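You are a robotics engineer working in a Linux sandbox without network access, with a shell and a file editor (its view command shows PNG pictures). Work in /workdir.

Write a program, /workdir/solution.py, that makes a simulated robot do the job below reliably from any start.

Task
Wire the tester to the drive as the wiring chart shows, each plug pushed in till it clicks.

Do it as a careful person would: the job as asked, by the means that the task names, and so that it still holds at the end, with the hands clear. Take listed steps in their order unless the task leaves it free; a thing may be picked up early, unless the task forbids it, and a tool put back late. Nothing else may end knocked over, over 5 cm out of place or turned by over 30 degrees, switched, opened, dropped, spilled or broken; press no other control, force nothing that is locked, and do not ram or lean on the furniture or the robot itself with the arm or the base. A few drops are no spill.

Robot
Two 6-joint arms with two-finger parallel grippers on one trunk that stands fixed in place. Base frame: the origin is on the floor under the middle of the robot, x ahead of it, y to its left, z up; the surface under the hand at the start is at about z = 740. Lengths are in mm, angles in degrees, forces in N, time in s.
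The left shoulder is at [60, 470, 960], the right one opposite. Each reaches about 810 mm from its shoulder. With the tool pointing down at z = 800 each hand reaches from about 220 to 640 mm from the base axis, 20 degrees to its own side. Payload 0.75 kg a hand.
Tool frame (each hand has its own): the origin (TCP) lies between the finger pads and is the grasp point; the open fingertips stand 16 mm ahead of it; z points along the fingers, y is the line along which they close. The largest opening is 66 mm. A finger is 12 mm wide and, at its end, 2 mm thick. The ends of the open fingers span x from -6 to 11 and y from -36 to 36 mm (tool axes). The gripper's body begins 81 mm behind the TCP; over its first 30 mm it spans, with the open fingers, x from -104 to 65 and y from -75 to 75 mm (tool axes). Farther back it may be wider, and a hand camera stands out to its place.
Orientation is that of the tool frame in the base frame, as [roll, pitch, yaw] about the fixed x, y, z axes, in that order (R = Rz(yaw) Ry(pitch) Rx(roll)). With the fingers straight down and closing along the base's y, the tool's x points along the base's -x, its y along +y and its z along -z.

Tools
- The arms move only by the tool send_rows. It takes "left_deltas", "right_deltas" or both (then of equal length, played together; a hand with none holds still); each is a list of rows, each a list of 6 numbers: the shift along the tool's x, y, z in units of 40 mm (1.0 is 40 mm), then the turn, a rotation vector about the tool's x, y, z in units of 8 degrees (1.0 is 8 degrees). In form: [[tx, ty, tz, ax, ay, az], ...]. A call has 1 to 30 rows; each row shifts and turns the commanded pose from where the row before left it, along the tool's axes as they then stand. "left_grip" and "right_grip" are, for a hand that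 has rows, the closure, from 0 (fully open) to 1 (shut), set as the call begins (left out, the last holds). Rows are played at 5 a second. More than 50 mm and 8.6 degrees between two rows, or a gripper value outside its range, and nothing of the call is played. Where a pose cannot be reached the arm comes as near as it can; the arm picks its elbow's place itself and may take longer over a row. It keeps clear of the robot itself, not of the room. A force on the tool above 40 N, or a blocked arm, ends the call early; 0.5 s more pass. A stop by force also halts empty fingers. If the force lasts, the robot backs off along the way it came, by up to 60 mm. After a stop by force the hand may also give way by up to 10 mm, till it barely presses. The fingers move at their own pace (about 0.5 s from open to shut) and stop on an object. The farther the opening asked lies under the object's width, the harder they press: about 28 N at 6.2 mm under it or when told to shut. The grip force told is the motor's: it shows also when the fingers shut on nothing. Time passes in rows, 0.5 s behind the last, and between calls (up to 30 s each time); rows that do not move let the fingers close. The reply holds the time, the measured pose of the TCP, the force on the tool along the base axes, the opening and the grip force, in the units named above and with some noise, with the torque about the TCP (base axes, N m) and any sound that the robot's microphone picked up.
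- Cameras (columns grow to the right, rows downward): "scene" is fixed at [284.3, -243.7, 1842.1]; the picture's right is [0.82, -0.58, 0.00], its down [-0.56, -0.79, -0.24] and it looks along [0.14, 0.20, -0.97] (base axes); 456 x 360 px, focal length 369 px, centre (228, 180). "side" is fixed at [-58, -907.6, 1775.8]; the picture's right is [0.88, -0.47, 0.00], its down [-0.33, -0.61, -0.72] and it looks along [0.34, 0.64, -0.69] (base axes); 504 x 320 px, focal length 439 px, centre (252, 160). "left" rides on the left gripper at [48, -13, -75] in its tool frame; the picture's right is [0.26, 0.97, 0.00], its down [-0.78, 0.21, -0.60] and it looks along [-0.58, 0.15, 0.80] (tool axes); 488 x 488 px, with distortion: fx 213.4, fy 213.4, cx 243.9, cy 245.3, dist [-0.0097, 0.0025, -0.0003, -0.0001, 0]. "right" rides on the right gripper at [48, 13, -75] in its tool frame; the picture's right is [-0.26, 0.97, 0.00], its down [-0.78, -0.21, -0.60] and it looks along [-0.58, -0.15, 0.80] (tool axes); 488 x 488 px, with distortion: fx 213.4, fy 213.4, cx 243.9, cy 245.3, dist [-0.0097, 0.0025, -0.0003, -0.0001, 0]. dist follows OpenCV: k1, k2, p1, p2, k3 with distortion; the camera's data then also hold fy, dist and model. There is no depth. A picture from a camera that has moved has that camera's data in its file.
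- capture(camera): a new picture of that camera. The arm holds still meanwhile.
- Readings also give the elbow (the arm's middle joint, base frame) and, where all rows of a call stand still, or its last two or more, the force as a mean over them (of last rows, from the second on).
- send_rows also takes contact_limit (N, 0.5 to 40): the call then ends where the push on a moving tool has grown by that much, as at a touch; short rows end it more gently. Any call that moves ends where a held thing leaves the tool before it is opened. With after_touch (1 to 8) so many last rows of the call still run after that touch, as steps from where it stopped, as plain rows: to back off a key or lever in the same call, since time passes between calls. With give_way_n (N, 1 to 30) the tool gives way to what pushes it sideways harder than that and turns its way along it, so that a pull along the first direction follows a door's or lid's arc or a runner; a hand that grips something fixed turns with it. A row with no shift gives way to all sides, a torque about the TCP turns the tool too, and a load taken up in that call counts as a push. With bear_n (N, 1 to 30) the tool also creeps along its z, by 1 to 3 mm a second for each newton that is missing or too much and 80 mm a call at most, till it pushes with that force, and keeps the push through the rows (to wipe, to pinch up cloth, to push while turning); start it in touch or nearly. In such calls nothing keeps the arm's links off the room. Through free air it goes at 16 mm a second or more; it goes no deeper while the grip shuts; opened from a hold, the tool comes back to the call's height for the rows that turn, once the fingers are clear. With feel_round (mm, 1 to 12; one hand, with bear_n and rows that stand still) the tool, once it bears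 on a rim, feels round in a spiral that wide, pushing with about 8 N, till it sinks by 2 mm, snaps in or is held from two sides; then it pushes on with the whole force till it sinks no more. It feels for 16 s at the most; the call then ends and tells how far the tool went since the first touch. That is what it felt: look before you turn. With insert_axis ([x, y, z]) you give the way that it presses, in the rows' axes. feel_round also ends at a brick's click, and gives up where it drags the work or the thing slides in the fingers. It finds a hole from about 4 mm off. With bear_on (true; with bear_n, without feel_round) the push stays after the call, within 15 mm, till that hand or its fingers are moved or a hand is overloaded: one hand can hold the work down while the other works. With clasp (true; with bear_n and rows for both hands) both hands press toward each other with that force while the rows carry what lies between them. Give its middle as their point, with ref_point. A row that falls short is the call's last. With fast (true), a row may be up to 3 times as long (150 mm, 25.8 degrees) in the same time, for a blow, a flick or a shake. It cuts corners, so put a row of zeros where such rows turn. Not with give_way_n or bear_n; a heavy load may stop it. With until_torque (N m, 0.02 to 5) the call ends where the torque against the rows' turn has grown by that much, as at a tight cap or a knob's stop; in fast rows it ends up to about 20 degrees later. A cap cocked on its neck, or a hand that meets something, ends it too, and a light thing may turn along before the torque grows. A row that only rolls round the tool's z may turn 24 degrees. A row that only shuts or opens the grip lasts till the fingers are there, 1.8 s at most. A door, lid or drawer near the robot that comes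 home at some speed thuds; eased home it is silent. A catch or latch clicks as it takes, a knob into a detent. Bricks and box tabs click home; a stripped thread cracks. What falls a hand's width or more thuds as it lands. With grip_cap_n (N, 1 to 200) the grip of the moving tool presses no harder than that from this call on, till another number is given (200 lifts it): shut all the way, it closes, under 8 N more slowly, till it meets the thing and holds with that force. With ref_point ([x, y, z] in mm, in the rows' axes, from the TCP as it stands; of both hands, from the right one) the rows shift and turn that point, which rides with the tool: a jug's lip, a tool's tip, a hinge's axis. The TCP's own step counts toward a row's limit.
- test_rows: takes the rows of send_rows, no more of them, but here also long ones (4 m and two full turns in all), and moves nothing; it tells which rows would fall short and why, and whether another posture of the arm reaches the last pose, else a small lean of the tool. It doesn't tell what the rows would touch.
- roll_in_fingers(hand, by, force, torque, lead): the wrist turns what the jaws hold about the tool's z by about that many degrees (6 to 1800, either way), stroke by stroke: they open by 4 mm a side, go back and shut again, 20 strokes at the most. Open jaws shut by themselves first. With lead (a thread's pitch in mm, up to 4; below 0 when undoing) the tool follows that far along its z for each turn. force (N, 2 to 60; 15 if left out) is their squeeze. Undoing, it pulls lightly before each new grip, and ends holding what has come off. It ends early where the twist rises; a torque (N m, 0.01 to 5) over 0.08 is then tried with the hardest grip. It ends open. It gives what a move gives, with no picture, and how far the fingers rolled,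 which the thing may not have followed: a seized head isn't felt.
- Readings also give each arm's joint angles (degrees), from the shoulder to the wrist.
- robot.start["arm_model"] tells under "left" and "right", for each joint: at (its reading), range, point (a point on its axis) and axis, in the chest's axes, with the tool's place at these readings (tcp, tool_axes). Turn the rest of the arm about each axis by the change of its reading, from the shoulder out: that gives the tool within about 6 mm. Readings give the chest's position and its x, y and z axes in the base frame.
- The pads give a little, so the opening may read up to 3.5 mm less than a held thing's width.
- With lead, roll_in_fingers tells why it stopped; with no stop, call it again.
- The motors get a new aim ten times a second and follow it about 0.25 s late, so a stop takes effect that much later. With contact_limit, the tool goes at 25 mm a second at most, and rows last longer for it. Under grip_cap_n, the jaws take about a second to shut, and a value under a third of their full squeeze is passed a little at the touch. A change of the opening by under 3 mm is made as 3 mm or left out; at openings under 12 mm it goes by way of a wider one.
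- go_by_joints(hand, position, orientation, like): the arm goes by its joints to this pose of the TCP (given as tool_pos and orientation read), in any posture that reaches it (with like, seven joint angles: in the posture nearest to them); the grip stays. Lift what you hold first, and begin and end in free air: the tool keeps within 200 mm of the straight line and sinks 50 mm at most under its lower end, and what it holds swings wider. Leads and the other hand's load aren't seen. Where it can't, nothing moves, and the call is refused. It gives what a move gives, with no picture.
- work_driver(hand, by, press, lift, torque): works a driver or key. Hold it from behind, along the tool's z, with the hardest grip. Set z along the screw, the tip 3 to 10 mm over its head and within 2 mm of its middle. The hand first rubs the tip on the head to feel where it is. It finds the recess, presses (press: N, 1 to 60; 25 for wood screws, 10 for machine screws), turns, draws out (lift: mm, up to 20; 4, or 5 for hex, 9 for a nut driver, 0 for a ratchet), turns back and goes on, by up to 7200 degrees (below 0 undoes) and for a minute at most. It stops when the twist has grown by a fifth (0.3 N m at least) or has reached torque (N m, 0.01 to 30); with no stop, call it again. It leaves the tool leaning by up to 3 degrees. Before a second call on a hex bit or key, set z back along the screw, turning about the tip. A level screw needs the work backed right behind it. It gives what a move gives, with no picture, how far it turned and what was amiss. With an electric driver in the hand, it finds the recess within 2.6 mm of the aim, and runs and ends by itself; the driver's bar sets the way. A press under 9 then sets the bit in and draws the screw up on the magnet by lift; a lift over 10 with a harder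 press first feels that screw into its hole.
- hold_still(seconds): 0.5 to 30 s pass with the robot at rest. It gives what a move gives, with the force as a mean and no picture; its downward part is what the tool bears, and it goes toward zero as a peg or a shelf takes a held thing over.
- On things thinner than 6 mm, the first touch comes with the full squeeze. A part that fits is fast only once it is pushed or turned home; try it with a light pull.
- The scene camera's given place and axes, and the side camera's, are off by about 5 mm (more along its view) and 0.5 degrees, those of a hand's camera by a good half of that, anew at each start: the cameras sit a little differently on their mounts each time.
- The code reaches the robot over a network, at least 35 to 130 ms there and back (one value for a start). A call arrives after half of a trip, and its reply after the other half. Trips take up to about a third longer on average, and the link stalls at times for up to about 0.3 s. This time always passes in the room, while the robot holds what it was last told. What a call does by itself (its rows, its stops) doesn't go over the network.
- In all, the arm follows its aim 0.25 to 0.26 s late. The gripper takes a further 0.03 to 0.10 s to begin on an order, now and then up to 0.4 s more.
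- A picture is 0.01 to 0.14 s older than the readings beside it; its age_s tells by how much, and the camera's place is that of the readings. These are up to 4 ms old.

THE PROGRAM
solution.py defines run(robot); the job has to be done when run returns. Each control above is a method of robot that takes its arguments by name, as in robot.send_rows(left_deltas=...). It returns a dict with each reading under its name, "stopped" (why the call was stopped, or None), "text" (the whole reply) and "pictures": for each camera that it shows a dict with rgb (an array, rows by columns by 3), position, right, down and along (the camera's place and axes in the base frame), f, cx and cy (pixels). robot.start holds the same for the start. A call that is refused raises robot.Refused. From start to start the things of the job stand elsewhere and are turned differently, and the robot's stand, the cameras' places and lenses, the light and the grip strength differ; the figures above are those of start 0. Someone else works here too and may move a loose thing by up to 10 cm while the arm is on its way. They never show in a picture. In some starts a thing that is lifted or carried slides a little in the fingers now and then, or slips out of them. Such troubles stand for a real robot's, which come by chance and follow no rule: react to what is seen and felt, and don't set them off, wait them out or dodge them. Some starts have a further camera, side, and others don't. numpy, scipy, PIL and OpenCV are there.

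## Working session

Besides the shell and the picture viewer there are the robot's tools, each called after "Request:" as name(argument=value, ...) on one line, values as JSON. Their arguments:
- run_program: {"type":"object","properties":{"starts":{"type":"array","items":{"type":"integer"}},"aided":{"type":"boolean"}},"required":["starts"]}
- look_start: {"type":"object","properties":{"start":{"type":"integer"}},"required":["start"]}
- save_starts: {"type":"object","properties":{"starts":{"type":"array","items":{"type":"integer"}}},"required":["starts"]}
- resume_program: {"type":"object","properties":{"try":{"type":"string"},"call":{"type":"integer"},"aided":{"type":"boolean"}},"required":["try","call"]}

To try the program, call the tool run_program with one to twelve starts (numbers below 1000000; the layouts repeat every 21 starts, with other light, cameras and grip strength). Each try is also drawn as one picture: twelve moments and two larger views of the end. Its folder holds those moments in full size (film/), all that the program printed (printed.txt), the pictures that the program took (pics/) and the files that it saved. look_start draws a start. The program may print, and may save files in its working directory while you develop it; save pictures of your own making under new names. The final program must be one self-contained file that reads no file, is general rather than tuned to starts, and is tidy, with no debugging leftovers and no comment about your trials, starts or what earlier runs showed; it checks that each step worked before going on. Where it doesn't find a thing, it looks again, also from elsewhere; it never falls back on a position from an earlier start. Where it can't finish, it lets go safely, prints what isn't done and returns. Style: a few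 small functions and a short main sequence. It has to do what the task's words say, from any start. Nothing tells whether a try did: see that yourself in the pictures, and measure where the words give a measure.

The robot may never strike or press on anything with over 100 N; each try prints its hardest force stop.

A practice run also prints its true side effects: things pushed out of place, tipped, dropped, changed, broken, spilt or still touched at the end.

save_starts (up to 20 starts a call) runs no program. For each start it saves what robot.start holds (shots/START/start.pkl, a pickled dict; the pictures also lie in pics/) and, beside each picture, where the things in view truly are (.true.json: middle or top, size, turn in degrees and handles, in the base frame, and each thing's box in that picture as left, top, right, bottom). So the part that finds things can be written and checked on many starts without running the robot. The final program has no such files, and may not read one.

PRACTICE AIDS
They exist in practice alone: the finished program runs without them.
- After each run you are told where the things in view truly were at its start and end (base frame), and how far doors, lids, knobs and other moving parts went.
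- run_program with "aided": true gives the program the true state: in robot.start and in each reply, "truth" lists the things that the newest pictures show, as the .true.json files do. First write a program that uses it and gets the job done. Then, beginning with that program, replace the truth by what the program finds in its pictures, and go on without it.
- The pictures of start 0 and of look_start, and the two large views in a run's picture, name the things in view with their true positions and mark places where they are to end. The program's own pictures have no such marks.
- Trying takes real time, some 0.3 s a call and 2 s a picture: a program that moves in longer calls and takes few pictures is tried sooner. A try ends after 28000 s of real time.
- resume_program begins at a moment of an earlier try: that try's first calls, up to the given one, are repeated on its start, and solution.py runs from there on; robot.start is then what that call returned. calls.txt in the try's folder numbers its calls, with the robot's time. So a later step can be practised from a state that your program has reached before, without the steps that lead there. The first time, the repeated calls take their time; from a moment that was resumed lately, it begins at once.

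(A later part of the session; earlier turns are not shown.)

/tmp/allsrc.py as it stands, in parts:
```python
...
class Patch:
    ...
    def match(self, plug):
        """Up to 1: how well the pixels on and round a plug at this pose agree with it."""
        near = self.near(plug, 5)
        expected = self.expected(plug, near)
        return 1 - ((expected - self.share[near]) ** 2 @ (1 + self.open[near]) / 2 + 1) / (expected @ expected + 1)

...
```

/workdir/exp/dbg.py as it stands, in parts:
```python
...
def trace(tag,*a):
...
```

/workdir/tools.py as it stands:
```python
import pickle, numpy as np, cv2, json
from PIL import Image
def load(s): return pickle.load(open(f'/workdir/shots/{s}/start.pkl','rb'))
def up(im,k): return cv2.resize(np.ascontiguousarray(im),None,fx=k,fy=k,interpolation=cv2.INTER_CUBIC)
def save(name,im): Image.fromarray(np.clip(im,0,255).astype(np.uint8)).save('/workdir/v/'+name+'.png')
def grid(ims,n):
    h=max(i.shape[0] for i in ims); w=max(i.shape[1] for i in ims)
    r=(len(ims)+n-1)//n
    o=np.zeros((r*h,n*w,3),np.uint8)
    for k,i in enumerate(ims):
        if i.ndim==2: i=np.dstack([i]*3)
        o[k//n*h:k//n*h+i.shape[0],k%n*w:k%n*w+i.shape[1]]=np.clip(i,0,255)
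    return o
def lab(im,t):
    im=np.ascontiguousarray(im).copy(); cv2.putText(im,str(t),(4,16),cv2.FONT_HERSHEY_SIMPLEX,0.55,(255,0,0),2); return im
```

```bash
cd /workdir && cat src/f_plugs.py src/c_sockets.py
```

```text
# ---------------------------------------------------------------- plugs

# A plug's pose has its origin in the middle of the coloured barrel and its x axis toward the tip.
TIP = 33.5
SEATED = 12.0  # how deep the tip goes into a socket
LYING = 7.4  # height of the axis of a plug that lies on the table
LEAD_RADIUS = 2.5
# What has the lead's colour, as cylinders (from x, to x, radius): barrel, shoulder, boot and cable.
PARTS = np.array([(-10.4, 10.4, 7.2), (-12.7, -10.4, 5.9), (-18.5, -12.7, 4.1), (-22.3, -18.5, 3.4), (-45, -22.3, 2.3)])


def plug_at(socket, gap):
    """A plug's pose with its tip so far before a socket."""
    return socket @ frame((-TIP - gap, 0, 0))


def is_black(colour):
    return np.ptp(colour) < 0.15


def blackness(shade):
    """From 0 to 1: how dark each pixel is; at a sharp edge, between its two sides, so that shadows count little."""
    dark = ndimage.gaussian_filter(-np.log(shade + 0.08), 0.5)
    least, most = ndimage.minimum_filter(dark, 5), ndimage.maximum_filter(dark, 5)
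    sharp = np.clip((most - least) / 0.3 - 1, 0, 1) * np.clip((most - 0.4) / 0.3, 0, 1)
    return (sharp * np.clip((dark - least) / (most - least + 1e-6) * 1.4 - 0.2, 0, 1)
            + (1 - sharp) * np.clip(2 * dark - 0.85, 0, 1))


def colour_share(rgb, seen, colour):
    """From 0 to 1: how much of each pixel has a lead's colour. The lighter pixels are taken for the table."""
    light = rgb[seen][np.argsort(rgb[seen].min(1))]
    shade = np.maximum(rgb, 0) / (np.median(light[len(light) // 2:], axis=0) + 1e-6)
    tint, own = shade - shade.mean(-1, keepdims=True), colour - colour.mean()
    strength = np.linalg.norm(tint, axis=-1) + 1e-6
    if is_black(colour):
        return blackness(shade.max(-1)) * np.clip(3 - strength / 0.05, 0, 1)
    strength *= np.clip((21 - np.degrees(np.arccos(np.clip(tint @ unit(own) / strength, -1, 1)))) / 8, 0, 1)
    return np.clip(strength / max(np.percentile(strength[seen], 97), np.linalg.norm(own) * 0.8) * 1.25 - 0.1, 0, 1)


@functools.lru_cache(16)
def trunk_edge(picture):
    """The x at which a picture shows the robot's dark base plate to meet the table."""
    points = sheet([TRUNK_X, picture.camera()[1, 3], TABLE_Z], (0, 1, 0), (1, 0, 0), 300, 50, 1)
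    flat, seen = picture.sample(picture.grey, points)
    if seen.all(0).sum() > 40:
        rise = np.gradient(ndimage.grey_closing(np.median(np.log(flat[:, seen.all(0)] + 10), 1), 9))
        if rise.max() > 0.1:
            return points[rise.argmax(), 0, 0]
    return TRUNK_X - 8


def off_trunk(picture, points):
    """Whether a picture shows these points before the table and not before the base plate."""
    eye = picture.camera()[:3, 3]
    sight = points - eye
    return eye[0] + sight[..., 0] * (TABLE_Z - eye[2]) / sight[..., 2] > trunk_edge(picture) + 1.5


def passes_by(plug, eye, rays, parts=PARTS):
    """How far each ray from the eye passes outside these parts of a plug."""
    eye, rays = place(np.linalg.inv(plug), eye), rays @ plug[:3, :3]
    slant = np.hypot(rays[:, 1], rays[:, 2]) + 1e-6
    aside = abs(eye[1] * rays[:, 2] - eye[2] * rays[:, 1]) / slant
    along = eye[0] - rays[:, 0] * (rays[:, 1:] @ eye[1:]) / slant ** 2
    first, last, radius = parts.T[..., None]
    chord = np.sqrt(np.maximum(radius ** 2 - aside ** 2, 0)) * abs(rays[:, 0])
    return np.maximum(aside - radius, (abs(along - (first + last) / 2) - (last - first) / 2) * slant - chord).min(0)


class Patch:
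    """The pixels of a picture round a point where a plug of some lead may be."""

    def __init__(self, picture, centre, lead, colours):
        camera = picture.camera()
        self.eye = camera[:3, 3]
        self.pixel = (centre - self.eye) @ camera[:3, 2] / picture.matrix[0, 0]
        column, row = picture.project(centre).astype(int)
        half = int(70 / self.pixel)
        window = tuple(slice(max(middle - half, 0), max(middle + half, 0)) for middle in (row, column))
        pixels = np.moveaxis(np.indices(picture.grey.shape)[::-1], 0, -1)[window]
        rays = (picture.rays(pixels.reshape(-1, 2)) @ camera[:3, :3].T).reshape(*pixels.shape[:2], 3)
        reached = self.eye + rays * np.linalg.norm(centre - self.eye)
        seen = (picture.clear(1)[window] > 0) & off_trunk(picture, reached)
        seen &= np.linalg.norm(reached - centre, axis=2) < 40
        shares = np.array([colour_share(picture.rgb[window], seen, colour)[seen] if seen.any() else []
                           for colour in colours])
        self.rays, self.share = rays[seen], shares[lead]
        # 0 where another lead may hide the plug; the black one can't be told from shadows
        self.open = np.clip(1 + self.share - 1.5 * shares[[not is_black(colour) for colour in colours]].max(0), 0, 1)
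        self.open[self.share > 0.5] = 1

    def near(self, plug, reach):
        """The pixels within reach of a plug at this pose, its lead not counted."""
        return passes_by(plug, self.eye, self.rays, PARTS[:-1]) < reach

    def expected(self, plug, pixels=slice(None), swell=0.0):
        """The share that the pixels would have with the plug at this pose."""
        return 0.5 - 0.5 * np.tanh(passes_by(plug, self.eye, self.rays[pixels]) / self.pixel - swell)

    def match(self, plug):
        """Up to 1: how well the pixels on and round a plug at this pose agree with it."""
        near = self.near(plug, 5)
        expected = self.expected(plug, near)
        return 1 - ((expected - self.share[near]) ** 2 @ (1 + self.open[near]) / 2 + 1) / (expected @ expected + 1)

    def shows(self, plug, least=0.62):
        """Whether at least that share of a plug's outline at this pose is filled with the colour."""
        inside = self.near(plug, 0)
        return self.share[inside].sum() > least * max(self.open[inside].sum(), inside.sum() / 2, 30)


def fit_plug(patches, guess, spread):
    """The pose that fits the patches; spread is how far it may shift along and turn about the axes of guess."""
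    def pose(change):
        return guess @ frame(change[:3] * spread[:3], turn(change[3:6] * spread[3:]))

    def misses(change, pixels):
        return np.concatenate([(p.expected(pose(change), near, 0.5 * change[6]) - p.share[near]) * p.open[near]
                               for p, near in zip(patches, pixels)] + [change])

    change = np.zeros(7)
    for reach in (12, 2.5):
        pixels = [p.near(pose(change), reach) for p in patches]
        change = least_squares(misses, change, args=(pixels,), x_scale=1.0, ftol=1e-4, max_nfev=20).x
    return pose(change)


def lying_plug(patch, centre):
    """The plug that lies near a point, whichever way it points."""
    turns = [frame(centre, turn(yaw * UP)) @ frame([2, 0, 0]) for yaw in range(0, 360, 15)]
    turns.sort(key=lambda plug: ((patch.expected(plug) - patch.share) ** 2).sum())
    other = next(plug for plug in turns if plug[:3, 0] @ turns[0][:3, 0] < 0)
    return max((fit_plug([patch], plug, [4, 4, 0, 0, 0, 12]) for plug in (turns[0], other)), key=patch.match)


def follow_lead(picture, share, plug, steps):
    """Poses 10 mm apart along the lead behind a lying plug, x toward the plug, wherever it shows as a thin line."""
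    spot, found = plug @ frame((-22, 0, LEAD_RADIUS - LYING)), []
    marks = [(-back, aside, 0) for aside in (0, -7, 7) for back in (6, 10, 14, 18)]
    for _ in range(steps):
        bends = [spot @ frame(rotation=turn(angle * UP)) for angle in range(-32, 33, 4)]
        values, seen = picture.sample(share, np.array([place(bend, marks) for bend in bends]))
        middle, *sides = np.split(values * seen, 3, axis=1)
        thin = (middle - np.maximum(*sides)).mean(1)
        if thin.max() < 0.1:
            break
        spot = bends[thin.argmax()] @ frame((-10, 0, 0))
        found += [spot] * int(thin.max() > 0.7)
    return found


def spot_plugs(picture, lead, bench):
    """The plugs of one lead that a picture shows lying on the table, each after its match."""
    eye, colour = picture.camera()[:3, 3], bench.colours[lead]
    share = colour_share(picture.rgb, picture.clear() > 0, colour)
    points = sheet([400, eye[1], bench.table + LYING], (0, 1, 0), (1, 0, 0), 640, 540, 2)
    flat, seen = picture.sample(share, points)
    flat *= seen & off_trunk(picture, points)
    blob = ndimage.gaussian_filter(flat, 2.2) - ndimage.gaussian_filter(flat, 8)
    peaks = (blob == ndimage.maximum_filter(blob, 11)) & (blob > 0.3) & ndimage.binary_erosion(seen, iterations=8)
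    for centre in points[peaks]:
        to_housings, to_plugs = bench.gaps(centre + np.arange(0, 120, 4)[:, None] * unit(eye - centre))
        if to_housings > 0 and (to_plugs > 10 * (bench.leads == lead))[bench.occupied()].all():
            patch = Patch(picture, centre, lead, bench.colours)
            plug = lying_plug(patch, centre)
            match = patch.match(plug) + min(0.03 * bench.idle, 0.15)
            if match > 0.9 or (match > (0.55 if is_black(colour) else 0.8) and follow_lead(picture, share, plug, 6)):
                yield match, plug


def loose_plugs(pictures, lead, bench):
    """The best matches for the plugs of a lead that aren't in their sockets, from left to right."""
    spots = [spot for picture in pictures for spot in spot_plugs(picture, lead, bench)]
    plugs = []
    for _, plug in sorted(spots, key=lambda spot: 0.1 * bench.failures_at(spot[1]) - spot[0]):
        if all(np.linalg.norm((plug - other)[:3, 3]) > 18 for other in plugs):
            plugs.append(plug)
    return sorted(plugs[:len(bench.open_sockets(lead))], key=lambda plug: -plug[1, 3])


def check_sockets(arm, bench):
    """Look down on the sockets of an arm's row that were tried, and note whether each plug is there and home."""
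    middle = 1 if arm.sign > 0 else 8
    tried = [socket for socket in bench.clicked if socket // 5 == middle // 5]
    view = hand_pose(place(bench.sockets[middle], (0, 30 * arm.sign, 105)), -15 * arm.sign, 8, -28 * arm.sign)
    for picture, socket in itertools.product(tour(arm, [view] if tried else []), tried):
        home = plug_at(bench.sockets[socket], -SEATED)
        patch = Patch(picture, home[:3, 3], bench.leads[socket], bench.colours)
        plug = fit_plug([patch], home @ frame((-3, 0, 0)), [5, 0.7, 0.7, 0, 2, 2])
        deeper, *aside = place(np.linalg.inv(home), plug[:3, 3])
        there = patch.shows(plug, 0.45) and np.hypot(*aside) < 8
        trace('check', socket, home, plug, [patch], there, bench)  #DBG
        bench.filled[socket] = bench.clicked[socket] and there and deeper > -4.2
        bench.stuck.pop(socket, None)
        if there and not bench.filled[socket]:
            bench.stuck[socket] = plug


def is_bare(picture, spot, share):
    """Whether the table is free of a colour where the fingers would come down round a spot."""
    values, seen = picture.sample(share, sheet(spot[:3, 3], spot[:3, 0], spot[:3, 1], 20, 32, 1))
    return seen.all() and (values > 0.6).mean() < 0.02


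# ---------------------------------------------------------------- sockets

TABLE_Z = 740.0
# Brightness of a socket from its middle outward: hole, lip, lead-in, ring, panel.
SOCKET_RADII = [0, 4.3, 4.9, 5.5, 6.2, 8.1, 8.8, 10.7, 11.4, 20]
SOCKET_SHADES = [0, 0, 0.7, 0.7, 0.3, 0.3, 1, 1, 0.3, 0.3]


def sheet(centre, right, down, width, height, step):
    """A grid of 3D points on a plane, as the pixels of a flat view of it."""
    across, along = (step * (np.arange(2 * n + 1) - n) for n in (round(width / step / 2), round(height / step / 2)))
    return centre + across[None, :, None] * right + along[:, None, None] * down


def socket_pattern(half, step):
    """A socket seen from the front, on a square of 2 * half + 1 pixels."""
    radii = np.hypot(*np.ogrid[-4 * half:4 * half + 1, -4 * half:4 * half + 1]) * step / 4
    shades = np.interp(radii, SOCKET_RADII, SOCKET_SHADES).astype(np.float32)
    return ndimage.gaussian_filter(shades, 2 / step)[::4, ::4]


def socket_likeness(picture, points, pattern):
    """How much the picture looks like a socket at each point of a sheet; NaN where it is hidden."""
    flat, seen = picture.sample(picture.grey, points)
    likeness = np.pad(cv2.matchTemplate(flat, pattern, cv2.TM_CCOEFF_NORMED), len(pattern) // 2)
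    return np.where(ndimage.minimum_filter(seen, len(pattern) - 2, mode='constant'), likeness, np.nan)


def sweep_for_sockets(pictures):
    """Rough places of the sockets: where upright planes, swept across the bench, show one in all pictures."""
    found, pattern = [], socket_pattern(9, 1.5)
    for x in np.arange(440, 660, 4.0):
        points = sheet([x, -50, TABLE_Z + 50], [0, -1, 0], -UP, 1100, 90, 1.5)
        each = np.array([socket_likeness(p, points, pattern) for p in pictures if p.camera()[0, 3] < x - 60])
        score = np.nansum(each, 0) / (np.isfinite(each).sum(0) + 2)
        peaks = (score == ndimage.maximum_filter(score, 9)) & (score > 0.2)
        found += zip(score[peaks], points[peaks])
    places = []
    for _, point in sorted(found, key=lambda pair: -pair[0]):
        if all(np.hypot(*(point - other)[:2] * [0.3, 1]) > 25 for other in places):
            places.append(point)
    return places


def socket_rows(places):
    """The two best rows of evenly spaced sockets among the places, the left one first."""
    places, rows = np.array(places), []
    for first, last in itertools.combinations(places, 2):
        row = np.linspace(first, last, 5)
        gaps = np.linalg.norm((row[:, None] - places) * [0.4, 1, 1], axis=2).min(1)
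        if 120 < abs(first[1] - last[1]) < 220 and abs(first[2] - last[2]) < 6 and (gaps < 5).sum() >= 4:
            rows.append((np.minimum(gaps, 10).sum(), row[np.argsort(-row[:, 1])]))
    best = []
    for _, row in sorted(rows, key=lambda pair: pair[0]):
        if all(abs(row[2, 1] - other[2, 1]) > 180 for other in best):
            best.append(row)
    return sorted(best[:2], key=lambda row: -row[2, 1])


def inward_of(row):
    return unit(np.cross(row[0] - row[-1], UP))


def sight_socket(picture, centre, inward, visible=0.9):
    """Where on its panel, near centre, one picture shows at least that share of a socket, or None."""
    step, right = 0.25, np.cross(inward, UP)
    for reach in (7.0, 1.5):
        flat, seen = picture.sample(picture.grey, sheet(centre, right, -UP, 26, 26, step))
        if seen.mean() < visible:
            return None
        pattern = socket_pattern(len(flat) // 2 + round(reach / step), step)
        likeness = np.nan_to_num(cv2.matchTemplate(pattern, flat, cv2.TM_CCOEFF_NORMED, mask=np.uint8(seen)))
        peak = ndimage.center_of_mass(np.maximum(likeness - likeness.max() + 0.02, 0))
        down, across = (len(likeness) // 2 - np.array(peak)) * step
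        centre = centre + across * right - down * UP
    return centre if likeness.max() > 0.6 else None


def locate_socket(pictures, centre, inward):
    """The point where the lines of sight to a socket meet, or None if too few pictures show it."""
    for _ in range(2):
        eyes = [(p.camera()[:3, 3], p) for p in pictures]
        sights = [(eye, sight_socket(p, centre, inward)) for eye, p in eyes if unit(centre - eye) @ inward > 0.45]
        sights = [(eye, spot) for eye, spot in sights if spot is not None]
        if len(sights) < 3:
            return None
        across = np.array([(np.eye(3) - np.outer(unit(spot - eye), unit(spot - eye)))
                           / np.linalg.norm(spot - eye) ** 2 for eye, spot in sights])
        centre = np.linalg.solve(across.sum(0), np.einsum('nij,nj->i', across, [spot for _, spot in sights]))
    return centre


def refine_row(pictures, row):
    """The evenly spaced row through those of its sockets that can be located, or None."""
    found = [(k, locate_socket(pictures, socket, inward_of(row))) for k, socket in enumerate(row)]
    found = [(k, socket) for k, socket in found if socket is not None]
    if len(found) < 3:
        return None
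    pitch, first = np.polyfit(*zip(*found), 1)
    return first + np.arange(len(row))[:, None] * pitch
```

View /workdir/runs/031_start102/film.png

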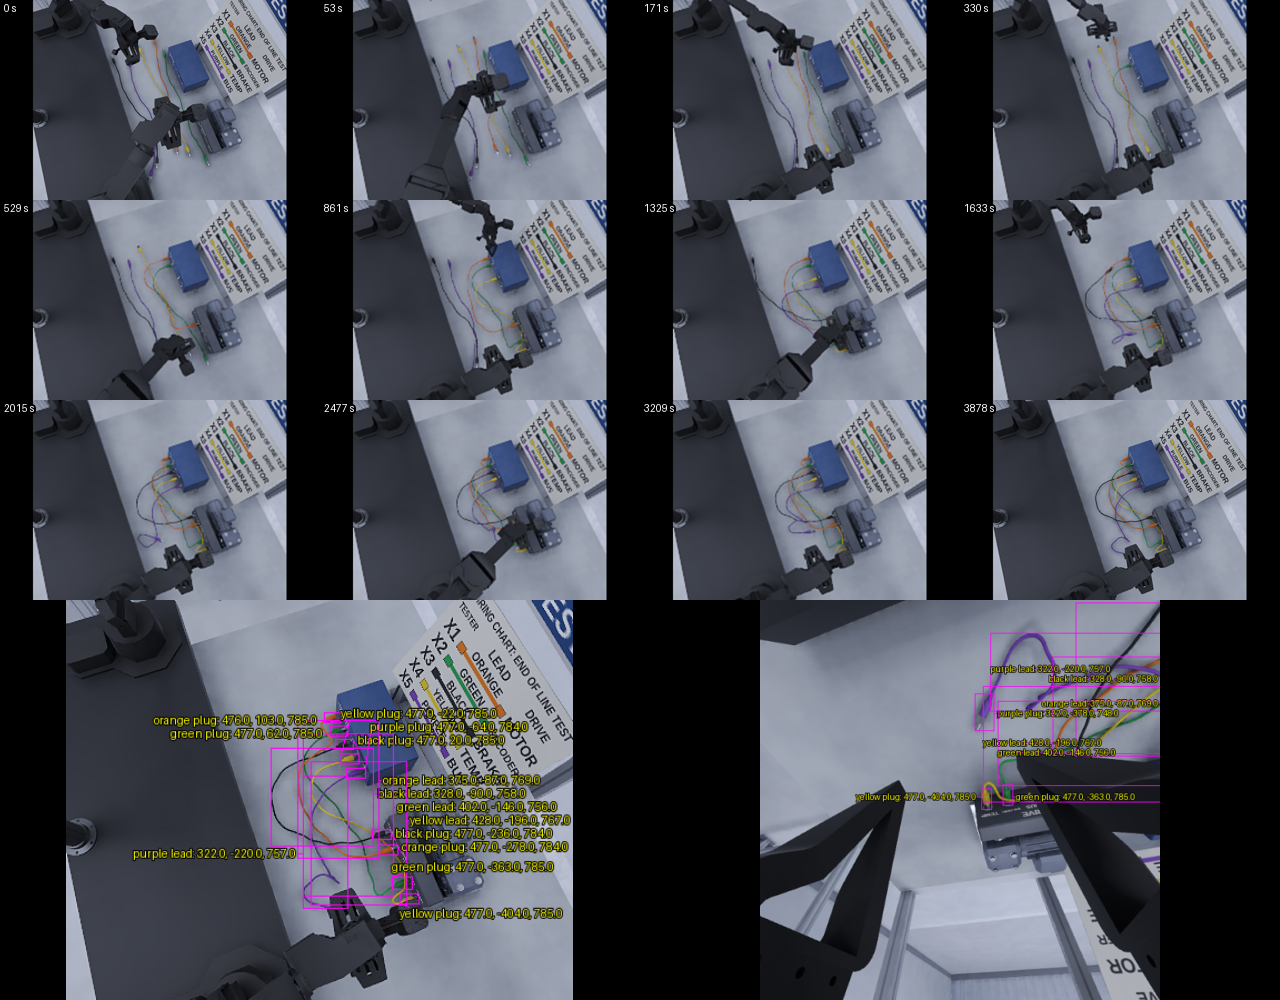

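```bash
cd /workdir && grep -n "push " runs/031_start102/trace.txt | cut -c1-200 | head -24; grep -n "JOB" runs/031_start102/trace.txt | cut -c1-120 | head -16; cat runs/031_start102/printed.txt | cut -c1-250 | tail -30; ls runs/031_start102/pics | sed -n 1,12p
```

```text
8:   push True 4:2.1 6:4.6 8:5.7 10:6.0 12:6.7 14:11.1 [11.1  0.8  0.2] [-22.8  10.6   1.2]
15:   push True 4:3.6 6:5.6 8:7.0 10:7.8 12:8.1 14:11.9 [11.9  0.4 -0.2] [-20.7   7.    1.8]
22:   push True 4:2.7 6:3.7 8:5.7 10:7.2 12:7.8 14:11.2 [11.2 -0.2  0.3] [-17.7  -3.2   1.6]
29:   push True 4:2.9 6:4.6 8:6.0 10:6.4 12:7.4 14:11.8 [11.8 -0.7  0.3] [-20.1  -1.8   1.8]
43:   push True 4:2.7 6:4.0 8:4.9 10:6.1 12:7.2 14:7.7 16:8.0 18:11.8 [11.8 -0.4  1.4] [-24.2  -1.6   1.4]
50:   push True 4:2.2 6:4.3 8:4.8 10:5.6 12:6.1 14:6.4 16:6.9 18:11.1 [11.1  1.1  0.6] [-26.8  13.2   1. ]
57:   push False 4:0.5 6:0.5 8:0.6 [ 0.6 -1.5 -0.8] [-8.7 -3.2  4.4]
60:   push True 4:2.6 6:3.8 8:5.1 10:5.6 12:7.2 14:7.5 16:11.5 [11.5  1.3 -0.1] [-10.7  -7.9   0.4]
68:   push True 4:3.6 6:4.9 8:5.9 10:6.2 12:6.4 14:10.2 [10.2 -0.2  0.4] [-18.6  -4.2   1.6]
80:   push False [10.2 -0.2  0.4] [-18.6  -4.2   1.6]
83:   push False 4:2.8 6:4.0 8:6.1 10:6.7 12:7.2 14:7.5 16:8.1 18:8.5 20:9.0 22:9.8 24:11.7 [11.7 -0.9  0.4] [-32.4  -3.4   2.5]
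91:   push False 4:3.2 6:5.1 8:6.6 10:7.4 12:7.7 14:7.8 16:10.0 18:10.3 20:11.3 22:14.2 [14.2 -0.4  0.6] [-33.8  -6.9   5.5]
99:   push False 4:2.4 6:3.5 8:5.5 10:6.6 12:7.4 14:7.7 16:8.1 18:8.5 20:8.6 22:11.3 24:14.0 [14.  -0.6  2.1] [-33.7  -3.6   2.9]
107:   push False 4:3.3 6:4.3 8:5.7 10:6.6 12:7.5 14:7.9 16:8.5 18:8.8 20:9.6 22:11.9 24:12.4 [12.4 -0.5  1.8] [-33.3  -6.    4.3]
118:   push True 4:2.8 6:5.4 8:6.3 10:6.7 12:10.9 [10.9  0.1 -0.5] [-17.5   5.5   3.2]
126:   push False 4:3.1 6:5.6 8:6.5 10:6.9 12:7.2 14:7.4 16:7.5 18:7.9 20:10.4 22:11.9 24:16.5 [16.5 -0.2  1.8] [-35.1  -5.2   4. ]
151:   push False 4:1.1 6:1.2 8:1.6 [ 1.6 -0.2 -2.9] [-15.7  -2.4   2.9]
155:   push False 4:1.0 6:1.1 8:1.2 [ 1.2 -0.2 -0.8] [-11.9  -0.1   2.5]
159:   push False 4:1.2 6:1.2 8:1.8 [ 1.8 -0.5 -1.9] [-14.8  -1.5   2.4]
162:   push False 4:0.3 6:0.4 8:0.4 [ 0.4  0.4 -1.3] [-15.8  -2.5   3.8]
165:   push False 4:2.3 6:3.2 8:3.7 10:4.7 12:4.7 14:4.9 16:5.1 18:5.2 20:5.5 22:7.5 24:8.7 [ 8.7 -0.4 -0.8] [-33.5  -3.8   0.6]
172:   push False 4:3.2 6:5.0 8:6.1 10:6.5 12:7.0 14:7.6 16:7.7 18:7.9 20:8.3 22:11.9 24:15.3 [15.3 -0.4  1.7] [-33.6  -3.5   4.1]
181:   push False 4:2.1 6:2.1 8:2.3 [ 2.3 -0.8 -0.7] [-15.8  -2.    3.3]
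185:   push False 4:2.1 6:2.0 8:2.1 [2.1 0.4 1.2] [-17.6  -3.4   2.8]
2:JOB call 106 green s1 cost 6.1 ('left', 13, -24) ('left', 13, 0) at [477.5 149.  750.9] [77.6 -0. ] loose 10
9:JOB call 156 orange s0 cost 0.9 ('left', 13, 0) ('left', 13, 0) at [454.9 243.2 750.9] [80.6 -0. ] loose 9
16:JOB call 205 orange s6 cost 0.8 ('right', 13, 0) ('right', 13, 0) at [ 346.2 -343.9  750.9] [-102.6   -0. ] loose 8
23:JOB call 257 yellow s9 cost 1.1 ('right', 13, 0) ('right', 13, 0) at [ 398.1 -377.9  750.9] [-86.  -0.] loose 7
30:JOB call 309 green s8 cost 6.2 ('right', 13, 24) ('right', 13, 0) at [ 462.9 -445.9  750.9] [-90.8  -0. ] loose 6
36:JOB call 351 green s8 cost 2.4 ('right', 6, 0) ('right', 6, 0) at [ 354.  -316.   750.9] [-20.  -0.] loose 6
44:JOB call 404 yellow s3 cost 1.5 ('left', 20, 0) ('left', 20, -12) at [362.  100.2 750.9] [81.3 -0. ] loose 5
51:JOB call 458 purple s4 cost 3.2 ('left', 28, 0) ('left', 28, -12) at [276.1 160.2 750.9] [81.9 -0. ] loose 4
62:JOB call 523 black s5 cost 1.9 ('right', 20, -12) ('right', 20, 0) at [ 238.9 -372.2  750.9] [-114.2   -0. ] loose 3
69:JOB call 575 purple s7 cost 11.3 ('right', 20, -24) None at [ 193.5 -415.9  750.9] [-121.5   -0. ] loose 2
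74:JOB call 613 purple s7 cost 2.3 ('right', 6, 0) ('right', 6, 0) at [ 312.7 -277.7  750.9] [39.6 -0. ] loose 2
85:JOB call 682 purple s7 cost 2.4 ('right', 13, -12) ('right', 13, 0) at [ 353.8 -378.3  750.9] [-16.  -0.] loose 2
93:JOB call 742 purple s7 cost 2.4 ('right', 6, 0) ('right', 6, 0) at [ 330.9 -277.3  750.9] [28.5 -0. ] loose 2
101:JOB call 803 purple s7 cost 3.7 ('right', 13, -24) ('right', 13, 0) at [ 273.8 -373.1  750.9] [-28.6  -0. ] loose 2
108:JOB call 862 black s2 cost 14.5 ('left', 0, 36) None at [197.7 215.  750.9] [80.3 -0. ] loose 2
112:JOB call 901 black s2 cost 1.4 ('left', 20, 0) ('left', 20, 0) at [360.2  85.9 750.9] [22.7 -0. ] loose 2
Not done: socket 3 from the left on the drive has no plug.
filled 9 jobs 40 pushes 38 ok 9 events 10 real 4271
000_left.json
000_left.png
000_right.json
000_right.png
000_scene.json
000_scene.png
000_side.json
000_side.png
005_left.json
005_left.png
007_left.json
007_left.png
```

```bash
cd /workdir && cat > /tmp/a.py <<'E'
import glob,re,collections
import numpy as np
rows=collections.defaultdict(list)
for f in sorted(glob.glob('runs/0[23]*_start*/trace.txt')):
    st=int(re.search(r'start(\d+)',f).group(1)); s=None
    for l in open(f):
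        m=re.match(r'JOB call \d+ \w+ s(\d)',l)
        if m: s=int(m.group(1))
        if l.startswith('   push'):
            p=re.findall(r' (\d+):(-?[\d.]+)',l)
            if p and float(p[-1][1])>5: rows[(st%21,st,f[5:8])].append((s,l.split()[1]=='True',int(p[-1][0])))
for k in sorted(rows):
    d=collections.defaultdict(list)
    for s,ok,f in rows[k]: d[s].append(('%d' if ok else '!%d')%f)
    print(k,' '.join('%-6s'%','.join(d[s][:3]) for s in range(10)))
E
python3 /tmp/a.py
```

```text
(0, 0, '021') !24,14 14     14     14     18     14     12     14     12     12    
(0, 63, '024') 16     16     14     18     18     16     16     14     14     16    
(0, 84, '031') 14     16     14     14     14     14     14     16     14     16    
(1, 1, '021') 16     !22,16 14     !12,16 20     14     16     12     16     16    
(1, 64, '024') 14     16     14     16     14     14     14     16     16     16    
(1, 85, '031') 14     18     14            16     12     14     14     16     16    
(2, 44, '023') 14     16     16     12     14     12     14     14     16     16    
(2, 65, '024') 14     14     12     16     12     14     12     12     16     18    
(2, 86, '031') 14     12     12     14     14     16     14     14     14     14    
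(3, 24, '022') 12     12     16     12     12     10     16     14     16     14    
(3, 66, '024') 14     12     14     14     10     14     16     16     10     12    
(3, 87, '031') 16     14     12     14     12     14     14     14     12     12    
(4, 46, '023') 14     22     12     14     14     14     12     20     14     12    
(4, 67, '029') 18     14     14     14     14     14     18     16     16     14    
(4, 88, '031') 14     14     14     14     14     16     12     14     12     14    
(5, 47, '023') 14     14     14     16     16     14     16     18     14     !24,!24,!24
(5, 68, '029') 14     14     14     12     14     14     14     14     14     12    
(5, 89, '031') 14     14     12     16     14     14     16     14     16     18    
(6, 6, '021') 14     14     16     14     14     14     12     16     12     14    
(6, 69, '029') 14     18     14     12     14     14     14     18     14     14    
(7, 49, '023') 12     14     12     12     14     16     16     16     14     16    
(7, 70, '029') 16     14     14     14     16     16     16     14     16     14    
(8, 29, '022') 12     14     14     18     16     14     12     14     12     14    
(8, 71, '029') 14     14     !20,14 16     20     12     14     14     14     14    
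(8, 92, '031') 12     16     14     16     14     16     14     16     18     14    
(9, 9, '021') 22     12     24     14     14     14     14     16     16     16    
(9, 30, '022') 16     14     14     16     14     12     16     14     12     16    
(9, 72, '029') 14     14     14     16     14     14     14     14     12     14    
(10, 31, '022') 14     12     16     14     14     !24,16 14     16     14     14    
(10, 73, '029') 14     14     14     14     14     16     14     16     12     14    
(11, 32, '022') 14     16     14     14     14     14     16     14     14     14    
(11, 74, '029') 12     16     14     16     14     16     16     14     14     14    
(11, 95, '031') 14     16     16     10     16     14     12     12     14     16    
(12, 12, '022') 16     16     16     12     14     14     16     14     12,14  14    
(12, 54, '023') 16     16     12     16     14     14     14     12     12     16    
(12, 75, '024') 14     14     14     16     12     14     14     14     14     12    
(13, 55, '023') 14     12     14     16     16     12     16     14     14     18    
(13, 76, '024') 12     16     14     16     16     !24,!24,!24 12     14     16     16    
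(13, 97, '031') 14     12     14     12     18     12     14     14     12     12    
(13, 118, '031') 16     14     !22,14 16     18     12     16     14     14     18    
(13, 202, '031') 16     14     16     14     14     16     12     16     16     14    
(14, 56, '023') 14     12     14     10     18     14     14     14     12     12    
(14, 77, '029') 12     14     14     12     16     12     14     16     16     !22,!24,!24
(15, 57, '023') 16     16     12     12     16     16     16     14     14     14    
(15, 78, '029') 14     14     12     14     14     16     12     12     14     12    
(16, 16, '021') 16     !20,14 14     14     14     !16,16 18     16     16     16    
(16, 37, '022') 16     14     14     14     12     14     14     14     14     16    
(16, 58, '023') 16            14     14     12     18     14     16     18     14    
(16, 58, '024') 16     14     12     16     !24,!24,18 16     16     16     14     18    
(16, 58, '028')                                    16                                
(16, 79, '024') 14     16     14     14     14     16     16     14     14     14    
(17, 59, '023') 16     12     16     !24,20 12     12     14     16     14     16    
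(17, 80, '024') 14     12     14     16     16     12     18     14     16     16    
(18, 39, '022') 12     14     16     16     16     14     16     14     12     16    
(18, 81, '029') 14     16     16     12     16     14     16     16     14     14    
(18, 102, '031') 14     14     12     18     16     14     14     !24,!22,!24 18     14    
(19, 19, '021') 14     14     !18,!16,!24 14     16            14     14     14     14    
(19, 40, '022') 14     14     20     14     16            16     14     16     14    
(19, 61, '023') 14     12     16     14     14            16     14     14     16    
(19, 61, '024') 16     14     14     14     14            16     12     14     16    
(19, 61, '025')                                    14                                
(19, 82, '024') 12     14     18     14     16     18     16     18     14     14    
(19, 82, '026')                                    16                                
(19, 103, '029') 14     14     12     14     14     16     14     14     14     14    
(20, 20, '022') 16     14     14     10     12     14     16     14     14     12    
(20, 62, '023') 14     14     14     14     14     16     14     14     18     14    
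(20, 83, '024') 14     12     16     16     14     18     16     16     18     16    
(20, 83, '027')                                    14                                
```

```bash
cd /workdir && sed -n 1p runs/031_start102/trace.txt; grep -E "sight|touch|push|JOB" runs/031_start102/trace.txt | sed -n 1,62p | cut -c1-190
```

```text
survey calls 86 real 455 [0 1 2 3 4 2 0 4 1 3] [491.4 101.3 787.5] [ 488.2 -406.2  787.4]
JOB call 106 green s1 cost 6.1 ('left', 13, -24) ('left', 13, 0) at [477.5 149.  750.9] [77.6 -0. ] loose 10
  sight hold [-0.9  0.1 -0.7] y0.5 0.95 mouth [-0.  -0.1 -0. ] true-est [ 5.7  1.9 -2. ] tilt 90
  touch [-4.2 -1.4 -0.1] [-0.2  0.1  0.1] [ 0.3  0.5 -0.5]
   push True 4:2.1 6:4.6 8:5.7 10:6.0 12:6.7 14:11.1 [11.1  0.8  0.2] [-22.8  10.6   1.2]
JOB call 156 orange s0 cost 0.9 ('left', 13, 0) ('left', 13, 0) at [454.9 243.2 750.9] [80.6 -0. ] loose 9
  sight hold [-0.8 -0.2 -1. ] y0.6 0.96 mouth [0.  0.2 0. ] true-est [ 4.4  1.5 -1.1] tilt 88
  touch [-3.6  0.5 -1. ] [-1.7 -0.1  0.6] [ 1.5  0.5 -0.2]
   push True 4:3.6 6:5.6 8:7.0 10:7.8 12:8.1 14:11.9 [11.9  0.4 -0.2] [-20.7   7.    1.8]
JOB call 205 orange s6 cost 0.8 ('right', 13, 0) ('right', 13, 0) at [ 346.2 -343.9  750.9] [-102.6   -0. ] loose 8
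  sight hold [-0.1 -0.  -0.8] y0.6 0.98 mouth [ 0.   0.  -0.4] true-est [ 6.9  1.3 -1.2] tilt 90
  touch [-3.7  0.3 -0.8] [-0.5 -0.2  0.1] [1.5 0.4 0.6]
   push True 4:2.7 6:3.7 8:5.7 10:7.2 12:7.8 14:11.2 [11.2 -0.2  0.3] [-17.7  -3.2   1.6]
JOB call 257 yellow s9 cost 1.1 ('right', 13, 0) ('right', 13, 0) at [ 398.1 -377.9  750.9] [-86.  -0.] loose 7
  sight hold [-0.4  0.2 -0.6] y0.6 0.96 mouth [ 0.   0.3 -0.1] true-est [ 7.9  1.3 -1.2] tilt 89
  touch [-4.4 -0.7  0.5] [-0.6  1.5 -0.9] [ 1.3 -0.8 -0.3]
   push True 4:2.9 6:4.6 8:6.0 10:6.4 12:7.4 14:11.8 [11.8 -0.7  0.3] [-20.1  -1.8   1.8]
JOB call 309 green s8 cost 6.2 ('right', 13, 24) ('right', 13, 0) at [ 462.9 -445.9  750.9] [-90.8  -0. ] loose 6
  sight hold [ 1.  -0.4 -2.1] y1.2 0.97 mouth [ 0.   0.2 -0.3] true-est [ 7.3  1.  -0.7] tilt 113
JOB call 351 green s8 cost 2.4 ('right', 6, 0) ('right', 6, 0) at [ 354.  -316.   750.9] [-20.  -0.] loose 6
  sight hold [-0.2  0.2  0.6] y0.5 0.97 mouth [ 0.   0.1 -0.5] true-est [ 7.5  2.1 -0.8] tilt 89
  touch [-4.8 -0.3 -0.2] [-0.8 -0.2 -1. ] [ 1.4 -0.2 -0.3]
   push True 4:2.7 6:4.0 8:4.9 10:6.1 12:7.2 14:7.7 16:8.0 18:11.8 [11.8 -0.4  1.4] [-24.2  -1.6   1.4]
JOB call 404 yellow s3 cost 1.5 ('left', 20, 0) ('left', 20, -12) at [362.  100.2 750.9] [81.3 -0. ] loose 5
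  sight hold [-0.1 -0.1 -0.7] y0.4 0.97 mouth [-0.  -0.1 -0. ] true-est [ 5.7  2.6 -2.5] tilt 89
  touch [-2.3  0.5 -0.4] [-0.4  1.1 -0.1] [ 0.1 -1.2  0.2]
   push True 4:2.2 6:4.3 8:4.8 10:5.6 12:6.1 14:6.4 16:6.9 18:11.1 [11.1  1.1  0.6] [-26.8  13.2   1. ]
JOB call 458 purple s4 cost 3.2 ('left', 28, 0) ('left', 28, -12) at [276.1 160.2 750.9] [81.9 -0. ] loose 4
  sight hold [-0.8  0.2 -1.4] y0.5 0.95 mouth [-0. -0.  0.] true-est [ 5.5  2.1 -2.1] tilt 89
  touch [-3.4 -0.  -0.5] [-2.2 -0.2 -0.3] [ 0.4 -1.2 -0.1]
   push False 4:0.5 6:0.5 8:0.6 [ 0.6 -1.5 -0.8] [-8.7 -3.2  4.4]
  sight hold [-0.  -0.2 -1.6] y0.6 0.95 mouth [-0.  -0.1 -0.3] true-est [ 6.2  2.3 -2. ] tilt 90
  touch [-4.2  0.3 -0.2] [-1.7 -1.2  0.7] [ 1.3  0.8 -0.4]
   push True 4:2.6 6:3.8 8:5.1 10:5.6 12:7.2 14:7.5 16:11.5 [11.5  1.3 -0.1] [-10.7  -7.9   0.4]
JOB call 523 black s5 cost 1.9 ('right', 20, -12) ('right', 20, 0) at [ 238.9 -372.2  750.9] [-114.2   -0. ] loose 3
  sight hold [-0.2  0.5 -0.4] y0.6 0.78 mouth [-0.  -0.1 -0.1] true-est [ 8.7  1.5 -2.9] tilt 90
  touch [-3.7 -1.1 -0.6] [-1.  -0.2  0.2] [0.5 0.2 0.4]
   push True 4:3.6 6:4.9 8:5.9 10:6.2 12:6.4 14:10.2 [10.2 -0.2  0.4] [-18.6  -4.2   1.6]
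JOB call 575 purple s7 cost 11.3 ('right', 20, -24) None at [ 193.5 -415.9  750.9] [-121.5   -0. ] loose 2
JOB call 613 purple s7 cost 2.3 ('right', 6, 0) ('right', 6, 0) at [ 312.7 -277.7  750.9] [39.6 -0. ] loose 2
  sight hold [ 0.1 -0.2 -0.3] y0.5 0.98 mouth None true-est [ 7.5  1.6 -1.6] tilt 90
  touch [-4.1 -0.4 -0.7] [-3.7  0.6 -1.8] [-2.6  5.  -2.5]
   push False [10.2 -0.2  0.4] [-18.6  -4.2   1.6]
  sight hold [ 0.1 -0.2 -0.2] y0.5 0.98 mouth [ 0.   0.5 -0. ] true-est [ 7.2  2.  -2.1] tilt 89
  touch [-4.6  1.3 -0.1] [ 0.5 -0.8  0.2] [ 1.4 -0.4 -0.4]
   push False 4:2.8 6:4.0 8:6.1 10:6.7 12:7.2 14:7.5 16:8.1 18:8.5 20:9.0 22:9.8 24:11.7 [11.7 -0.9  0.4] [-32.4  -3.4   2.5]
JOB call 682 purple s7 cost 2.4 ('right', 13, -12) ('right', 13, 0) at [ 353.8 -378.3  750.9] [-16.  -0.] loose 2
  sight hold [-0.4 -0.1 -0.6] y0.4 0.98 mouth [ 0.   0.1 -0.2] true-est [ 6.8  2.  -1. ] tilt 90
  touch [-5.4 -0.2 -0.2] [-1.  -0.3  0.7] [ 1.5 -0.3 -0.7]
   push False 4:3.2 6:5.1 8:6.6 10:7.4 12:7.7 14:7.8 16:10.0 18:10.3 20:11.3 22:14.2 [14.2 -0.4  0.6] [-33.8  -6.9   5.5]
JOB call 742 purple s7 cost 2.4 ('right', 6, 0) ('right', 6, 0) at [ 330.9 -277.3  750.9] [28.5 -0. ] loose 2
  sight hold [ 0.  -0.2 -0.3] y0.3 0.98 mouth [ 0.   0.2 -0.8] true-est [ 7.1  2.2 -0.6] tilt 92
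  touch [-4.4  0.3 -0.9] [-0.3 -0.1 -0. ] [ 1.2 -0.3 -0.5]
   push False 4:2.4 6:3.5 8:5.5 10:6.6 12:7.4 14:7.7 16:8.1 18:8.5 20:8.6 22:11.3 24:14.0 [14.  -0.6  2.1] [-33.7  -3.6   2.9]
JOB call 803 purple s7 cost 3.7 ('right', 13, -24) ('right', 13, 0) at [ 273.8 -373.1  750.9] [-28.6  -0. ] loose 2
  sight hold [-1.7  0.2 -0.8] y0.4 0.97 mouth [ 0.   0.3 -0.3] true-est [ 7.1  1.7 -1.4] tilt 91
  touch [-4.5  0.1 -0.6] [-0.5 -0.6  0.2] [ 2.1 -0.5 -0.1]
   push False 4:3.3 6:4.3 8:5.7 10:6.6 12:7.5 14:7.9 16:8.5 18:8.8 20:9.6 22:11.9 24:12.4 [12.4 -0.5  1.8] [-33.3  -6.    4.3]
JOB call 862 black s2 cost 14.5 ('left', 0, 36) None at [197.7 215.  750.9] [80.3 -0. ] loose 2
JOB call 901 black s2 cost 1.4 ('left', 20, 0) ('left', 20, 0) at [360.2  85.9 750.9] [22.7 -0. ] loose 2
  sight hold [ 0.2 -0.2 -0.4] y0.4 0.73 mouth [ 0.   0.  -0.2] true-est [ 5.8  2.5 -1.7] tilt 89
  touch [-3.6  1.3  1.2] [-1.4  0.2 -1.1] [ 0.3 -0.1 -0.9]
   push True 4:2.8 6:5.4 8:6.3 10:6.7 12:10.9 [10.9  0.1 -0.5] [-17.5   5.5   3.2]
```

```bash
cd /workdir && cat > /tmp/a.py <<'E'
import pickle,numpy as np
D=pickle.load(open('runs/031_start102/log.pkl','rb'))
import json
for t in D['start']['truth']:
    if 'lead' not in t['name']: print({k:v for k,v in t.items() if k not in('box','boxes')})
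E
./py /tmp/a.py | cut -c1-330 | head -24; cat exp/off.py 2>/dev/null | head -40 || ls
```

```text
{'name': 'black plug', 'centre': [203.0, 219.0, 747.0], 'size': [15.0, 15.0, 57.0], 'yaw': -177.0, 'tilt': 90, 'foot_top_z': [740.0, 755.0]}
{'name': 'black plug', 'centre': [243.0, -378.0, 748.0], 'size': [15.0, 15.0, 57.0], 'yaw': -117.0, 'tilt': 90, 'foot_top_z': [740.0, 755.0]}
{'name': 'purple plug', 'centre': [280.0, 167.0, 747.0], 'size': [15.0, 15.0, 57.0], 'yaw': -9.0, 'tilt': 90, 'foot_top_z': [740.0, 755.0]}
{'name': 'purple plug', 'centre': [196.0, -423.0, 747.0], 'size': [15.0, 15.0, 57.0], 'yaw': -34.0, 'tilt': 90, 'foot_top_z': [740.0, 755.0]}
{'name': 'orange plug', 'centre': [459.0, 251.0, 747.0], 'size': [15.0, 15.0, 57.0], 'yaw': 171.0, 'tilt': 90, 'foot_top_z': [740.0, 755.0]}
{'name': 'orange plug', 'centre': [351.0, -350.0, 747.0], 'size': [15.0, 15.0, 57.0], 'yaw': -177.0, 'tilt': 90, 'foot_top_z': [740.0, 755.0]}
{'name': 'yellow plug', 'centre': [360.0, 232.0, 747.0], 'size': [15.0, 15.0, 57.0], 'yaw': -176.0, 'tilt': 90, 'foot_top_z': [740.0, 755.0]}
{'name': 'yellow plug', 'centre': [403.0, -381.0, 747.0], 'size': [15.0, 15.0, 57.0], 'yaw': -1.0, 'tilt': 90, 'foot_top_z': [740.0, 755.0]}
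{'name': 'green plug', 'centre': [482.0, 157.0, 747.0], 'size': [15.0, 15.0, 57.0], 'yaw': 168.0, 'tilt': 90, 'foot_top_z': [740.0, 755.0]}
{'name': 'green plug', 'centre': [470.0, -455.0, 747.0], 'size': [15.0, 15.0, 57.0], 'yaw': 1.0, 'tilt': 90, 'foot_top_z': [740.0, 755.0]}
```

```bash
cd /workdir && cat exp/mkresume.py; cat build; cat /tmp/ed.py; cat py; find . -name off.py | head -2 | xargs cat
```

```text
# ./py exp/mkresume.py run:job_call ... -> solution.py that goes on from the round of that job
from off import *
import base64,os
S={}
for a in sys.argv[1:]:
    run,c=a.split(':'); c=int(c)
    D=pickle.load(open(f'/workdir/runs/{run}/log.pkl','rb'))
    job=[n for n in D['notes'] if n[1]=='job' and n[0]==c][0]
    k=c
    # back to the end of the last job: two parks follow each tour
    caps=[i for i,l in enumerate(D['log'][:c]) if l[0]=='capture']
    k=caps[-1]
    while any(k-4<=i<k for i in caps): k=max(i for i in caps if i<k)
    k-=1
    while D['log'][k-1][0]!='send_rows' or abs(D['log'][k-1][2]['left_tool_pos'][1]-420)>12 or abs(D['log'][k-1][2]['right_tool_pos'][1]+420)>12: k-=1
    st={x:v for x,v in D['start'].items() if x not in('pictures','truth')}
    st['pictures']={s:{x:v for x,v in p.items() if x!='rgb'} for s,p in D['start']['pictures'].items()}
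    S[round(D['log'][k-1][2]['time'])]=dict(start=st,cal=D['cal'],filled=job[3])
    print(run,'resume at call',k,'time',D['log'][k-1][2]['time'])
os.system('./build')
open('solution.py','a').write(f'''
import base64
RES=pickle.loads(base64.b64decode({base64.b64encode(pickle.dumps(S))!r}))
_run0=_run
def _run(robot):
    global survey
    now=robot.start; R=RES[min(RES,key=lambda t:abs(t-now['time']))]; robot.start=R['start']
    def survey(arms):
        for a,e,m in zip(arms,R['cal']['err'],R['cal']['mount']): a.errors,a.mount=e,m; a.read(now)
        b=Bench.__new__(Bench); b.__dict__.update(R['cal']['bench']); b.filled=R['filled'].copy(); b.clicked={{int(s):True for s in np.flatnonzero(b.filled)}}
        DBG['arms']=arms; DBG['cal']=dict(R['cal'],calls=0); DBG['start']=R['start']; return b
    _run0(robot)
''')
#!/bin/bash
cd /workdir
if [ "$1" = final ]; then cat src/*.py | grep -v '#DBG' > solution.py; else cat src/*.py exp/dbg.py > solution.py; fi
python3 -m py_compile solution.py && wc -l solution.py
import re
def sub(f,a,b):
    s=open(f).read(); assert s.count(a)==1,(f,a,s.count(a)); open(f,'w').write(s.replace(a,b))
def cut(f,a,b,new):
    s=open(f).read(); i=s.index(a); k=s.index(b,i) if b else len(s); open(f,'w').write(s[:i]+new+s[k:])
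#!/bin/bash
cd /workdir; PYTHONPATH=/workdir:$PYTHONPATH exec python3 "$@"
import sys,pickle,glob,time,json,numpy as np
from tools import *
G={}
def loadsrc():
    src=''.join(open(f).read() for f in sorted(glob.glob('/workdir/src/*.py')))
    open('/tmp/allsrc.py','w').write(src); exec(compile(src,'/tmp/allsrc.py','exec'),G); return G
globals().update({k:v for k,v in loadsrc().items() if not k.startswith('__')})
np.set_printoptions(precision=2,suppress=True,linewidth=180)
class R_: pass
def replay(run):
    D=pickle.load(open(f'/workdir/runs/{run}/log.pkl','rb')); r=R_(); r.start=D['start']
    arms=[Arm(r,s) for s in ('left','right')]; pics=[]
    for n,(name,k,rep) in enumerate(D['log']):
        if name=='capture':
            c=k['camera']
            if c in('left','right'):
                p=Picture(arms[c=='right'],rep['pictures'][c]); p.call=n; p.truth=rep.get('truth'); pics.append(p)
        elif 'left_tool_pos' in rep:
            for a in arms: a.read(rep)
    return arms,pics,D
def truth(s):
    T={}
    for f in glob.glob(f'/workdir/shots/{s}/pics/*.true.json'):
        for t in json.load(open(f))['things']:
            if 'plug' in t['name']: T[(t['name'].split()[0],t['centre'][1]>-50)]=np.array(t['centre'])
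    return T
def surveyed(run):
    arms,pics,D=replay(run); C=D['notes'][0]
    for a,e,m in zip(arms,C["err"],C["mount"]): a.errors,a.mount=e,m
    return arms,pics,D,C
SURV={1:'016_start1',**{s:f'017_start{s}' for s in (0,2,3,4,5,6,7,8,9,10)}}
def showpatch(picture,centre,colour,plug=None,size=200):
    P=Patch(picture,centre,colour); px=picture.project(P.eye+100*P.rays).round().astype(int)
    c=picture.project(centre).round().astype(int); h=int(50/P.pixel)+1
    def crop(im): 
        im=np.pad(im,((h,h),(h,h))+((0,0),)*(im.ndim-2))[c[1]:c[1]+2*h+1,c[0]:c[0]+2*h+1]
        return cv2.resize(im,(size,size),interpolation=cv2.INTER_NEAREST)
    S=np.zeros(picture.grey.shape+(3,))+[0,0,90]; S[px[:,1],px[:,0]]=P.share[:,None]*255
    if plug is not None: S[px[:,1],px[:,0],0]=P.expected(plug)[0]*255
    return np.vstack([crop(picture.rgb),crop(S)]).astype(np.uint8)
yw=lambda P: np.degrees(np.arctan2(P[1,0],P[0,0]))
names=['orange','green','black','yellow','purple']
def full(run):
    arms,pics,D=replay(run); C=D['cal']
    for a,e,m in zip(arms,C['err'],C['mount']): a.errors,a.mount=e,m
    b=Bench.__new__(Bench); b.__dict__.update(C['bench']); b.filled=np.zeros(10,bool); b.failures=[]; b.idle=0; b.put_by=None; b.stuck={}; b.clicked={}
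    return arms,pics,D,b
class Pic0:
    def __init__(s,d): s.d=d; s.rgb=d['rgb']; s.matrix=d['K']; s.grey=s.rgb[...,0]
    def camera(s): return s.d['cam']
    def clear(s,m=1): return s.d['clear']
    project=Picture.project; rays=Picture.rays
pit=lambda P:-np.degrees(np.arcsin(P[2,0]))
def draw(p,P,raw=None):
    z=unit(P[:3,3]-p.eye); x=unit(P[:3,0]-z*(z@P[:3,0])); y=np.cross(z,x); dist=np.linalg.norm(P[:3,3]-p.eye)
    uv=np.c_[p.rays@x,p.rays@y]/(p.rays@z)[:,None]*dist
    im=np.zeros((170,330,3),np.uint8)+np.uint8([0,0,80]); e=p.expected(P)
    for (u,v),a,b in zip(uv,p.share,e):
        cv2.circle(im,(int(180+u*5),int(85+v*5)),3,(int(255*b),int(255*a),int(255*a)),-1)
    return im
def sample0(self,image,points):
    pixels=self.project(points).astype(np.float32)
    return cv2.remap(image.astype(np.float32),pixels,None,cv2.INTER_LINEAR),cv2.remap(cv2.erode(self.d['clear'],np.ones((3,3)),borderValue=0),pixels,None,cv2.INTER_NEAREST)>0
Pic0.sample=sample0
def mkbench(d):
    b=Bench.__new__(Bench); b.__dict__.update(d); b.failures=[]; return b
def tr(truth,lead,near):
    T=[t for t in truth or [] if t['name']==names[lead]+' plug']
    return min(T,key=lambda t:np.linalg.norm(np.array(t['centre'])-near)) if T else None
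```

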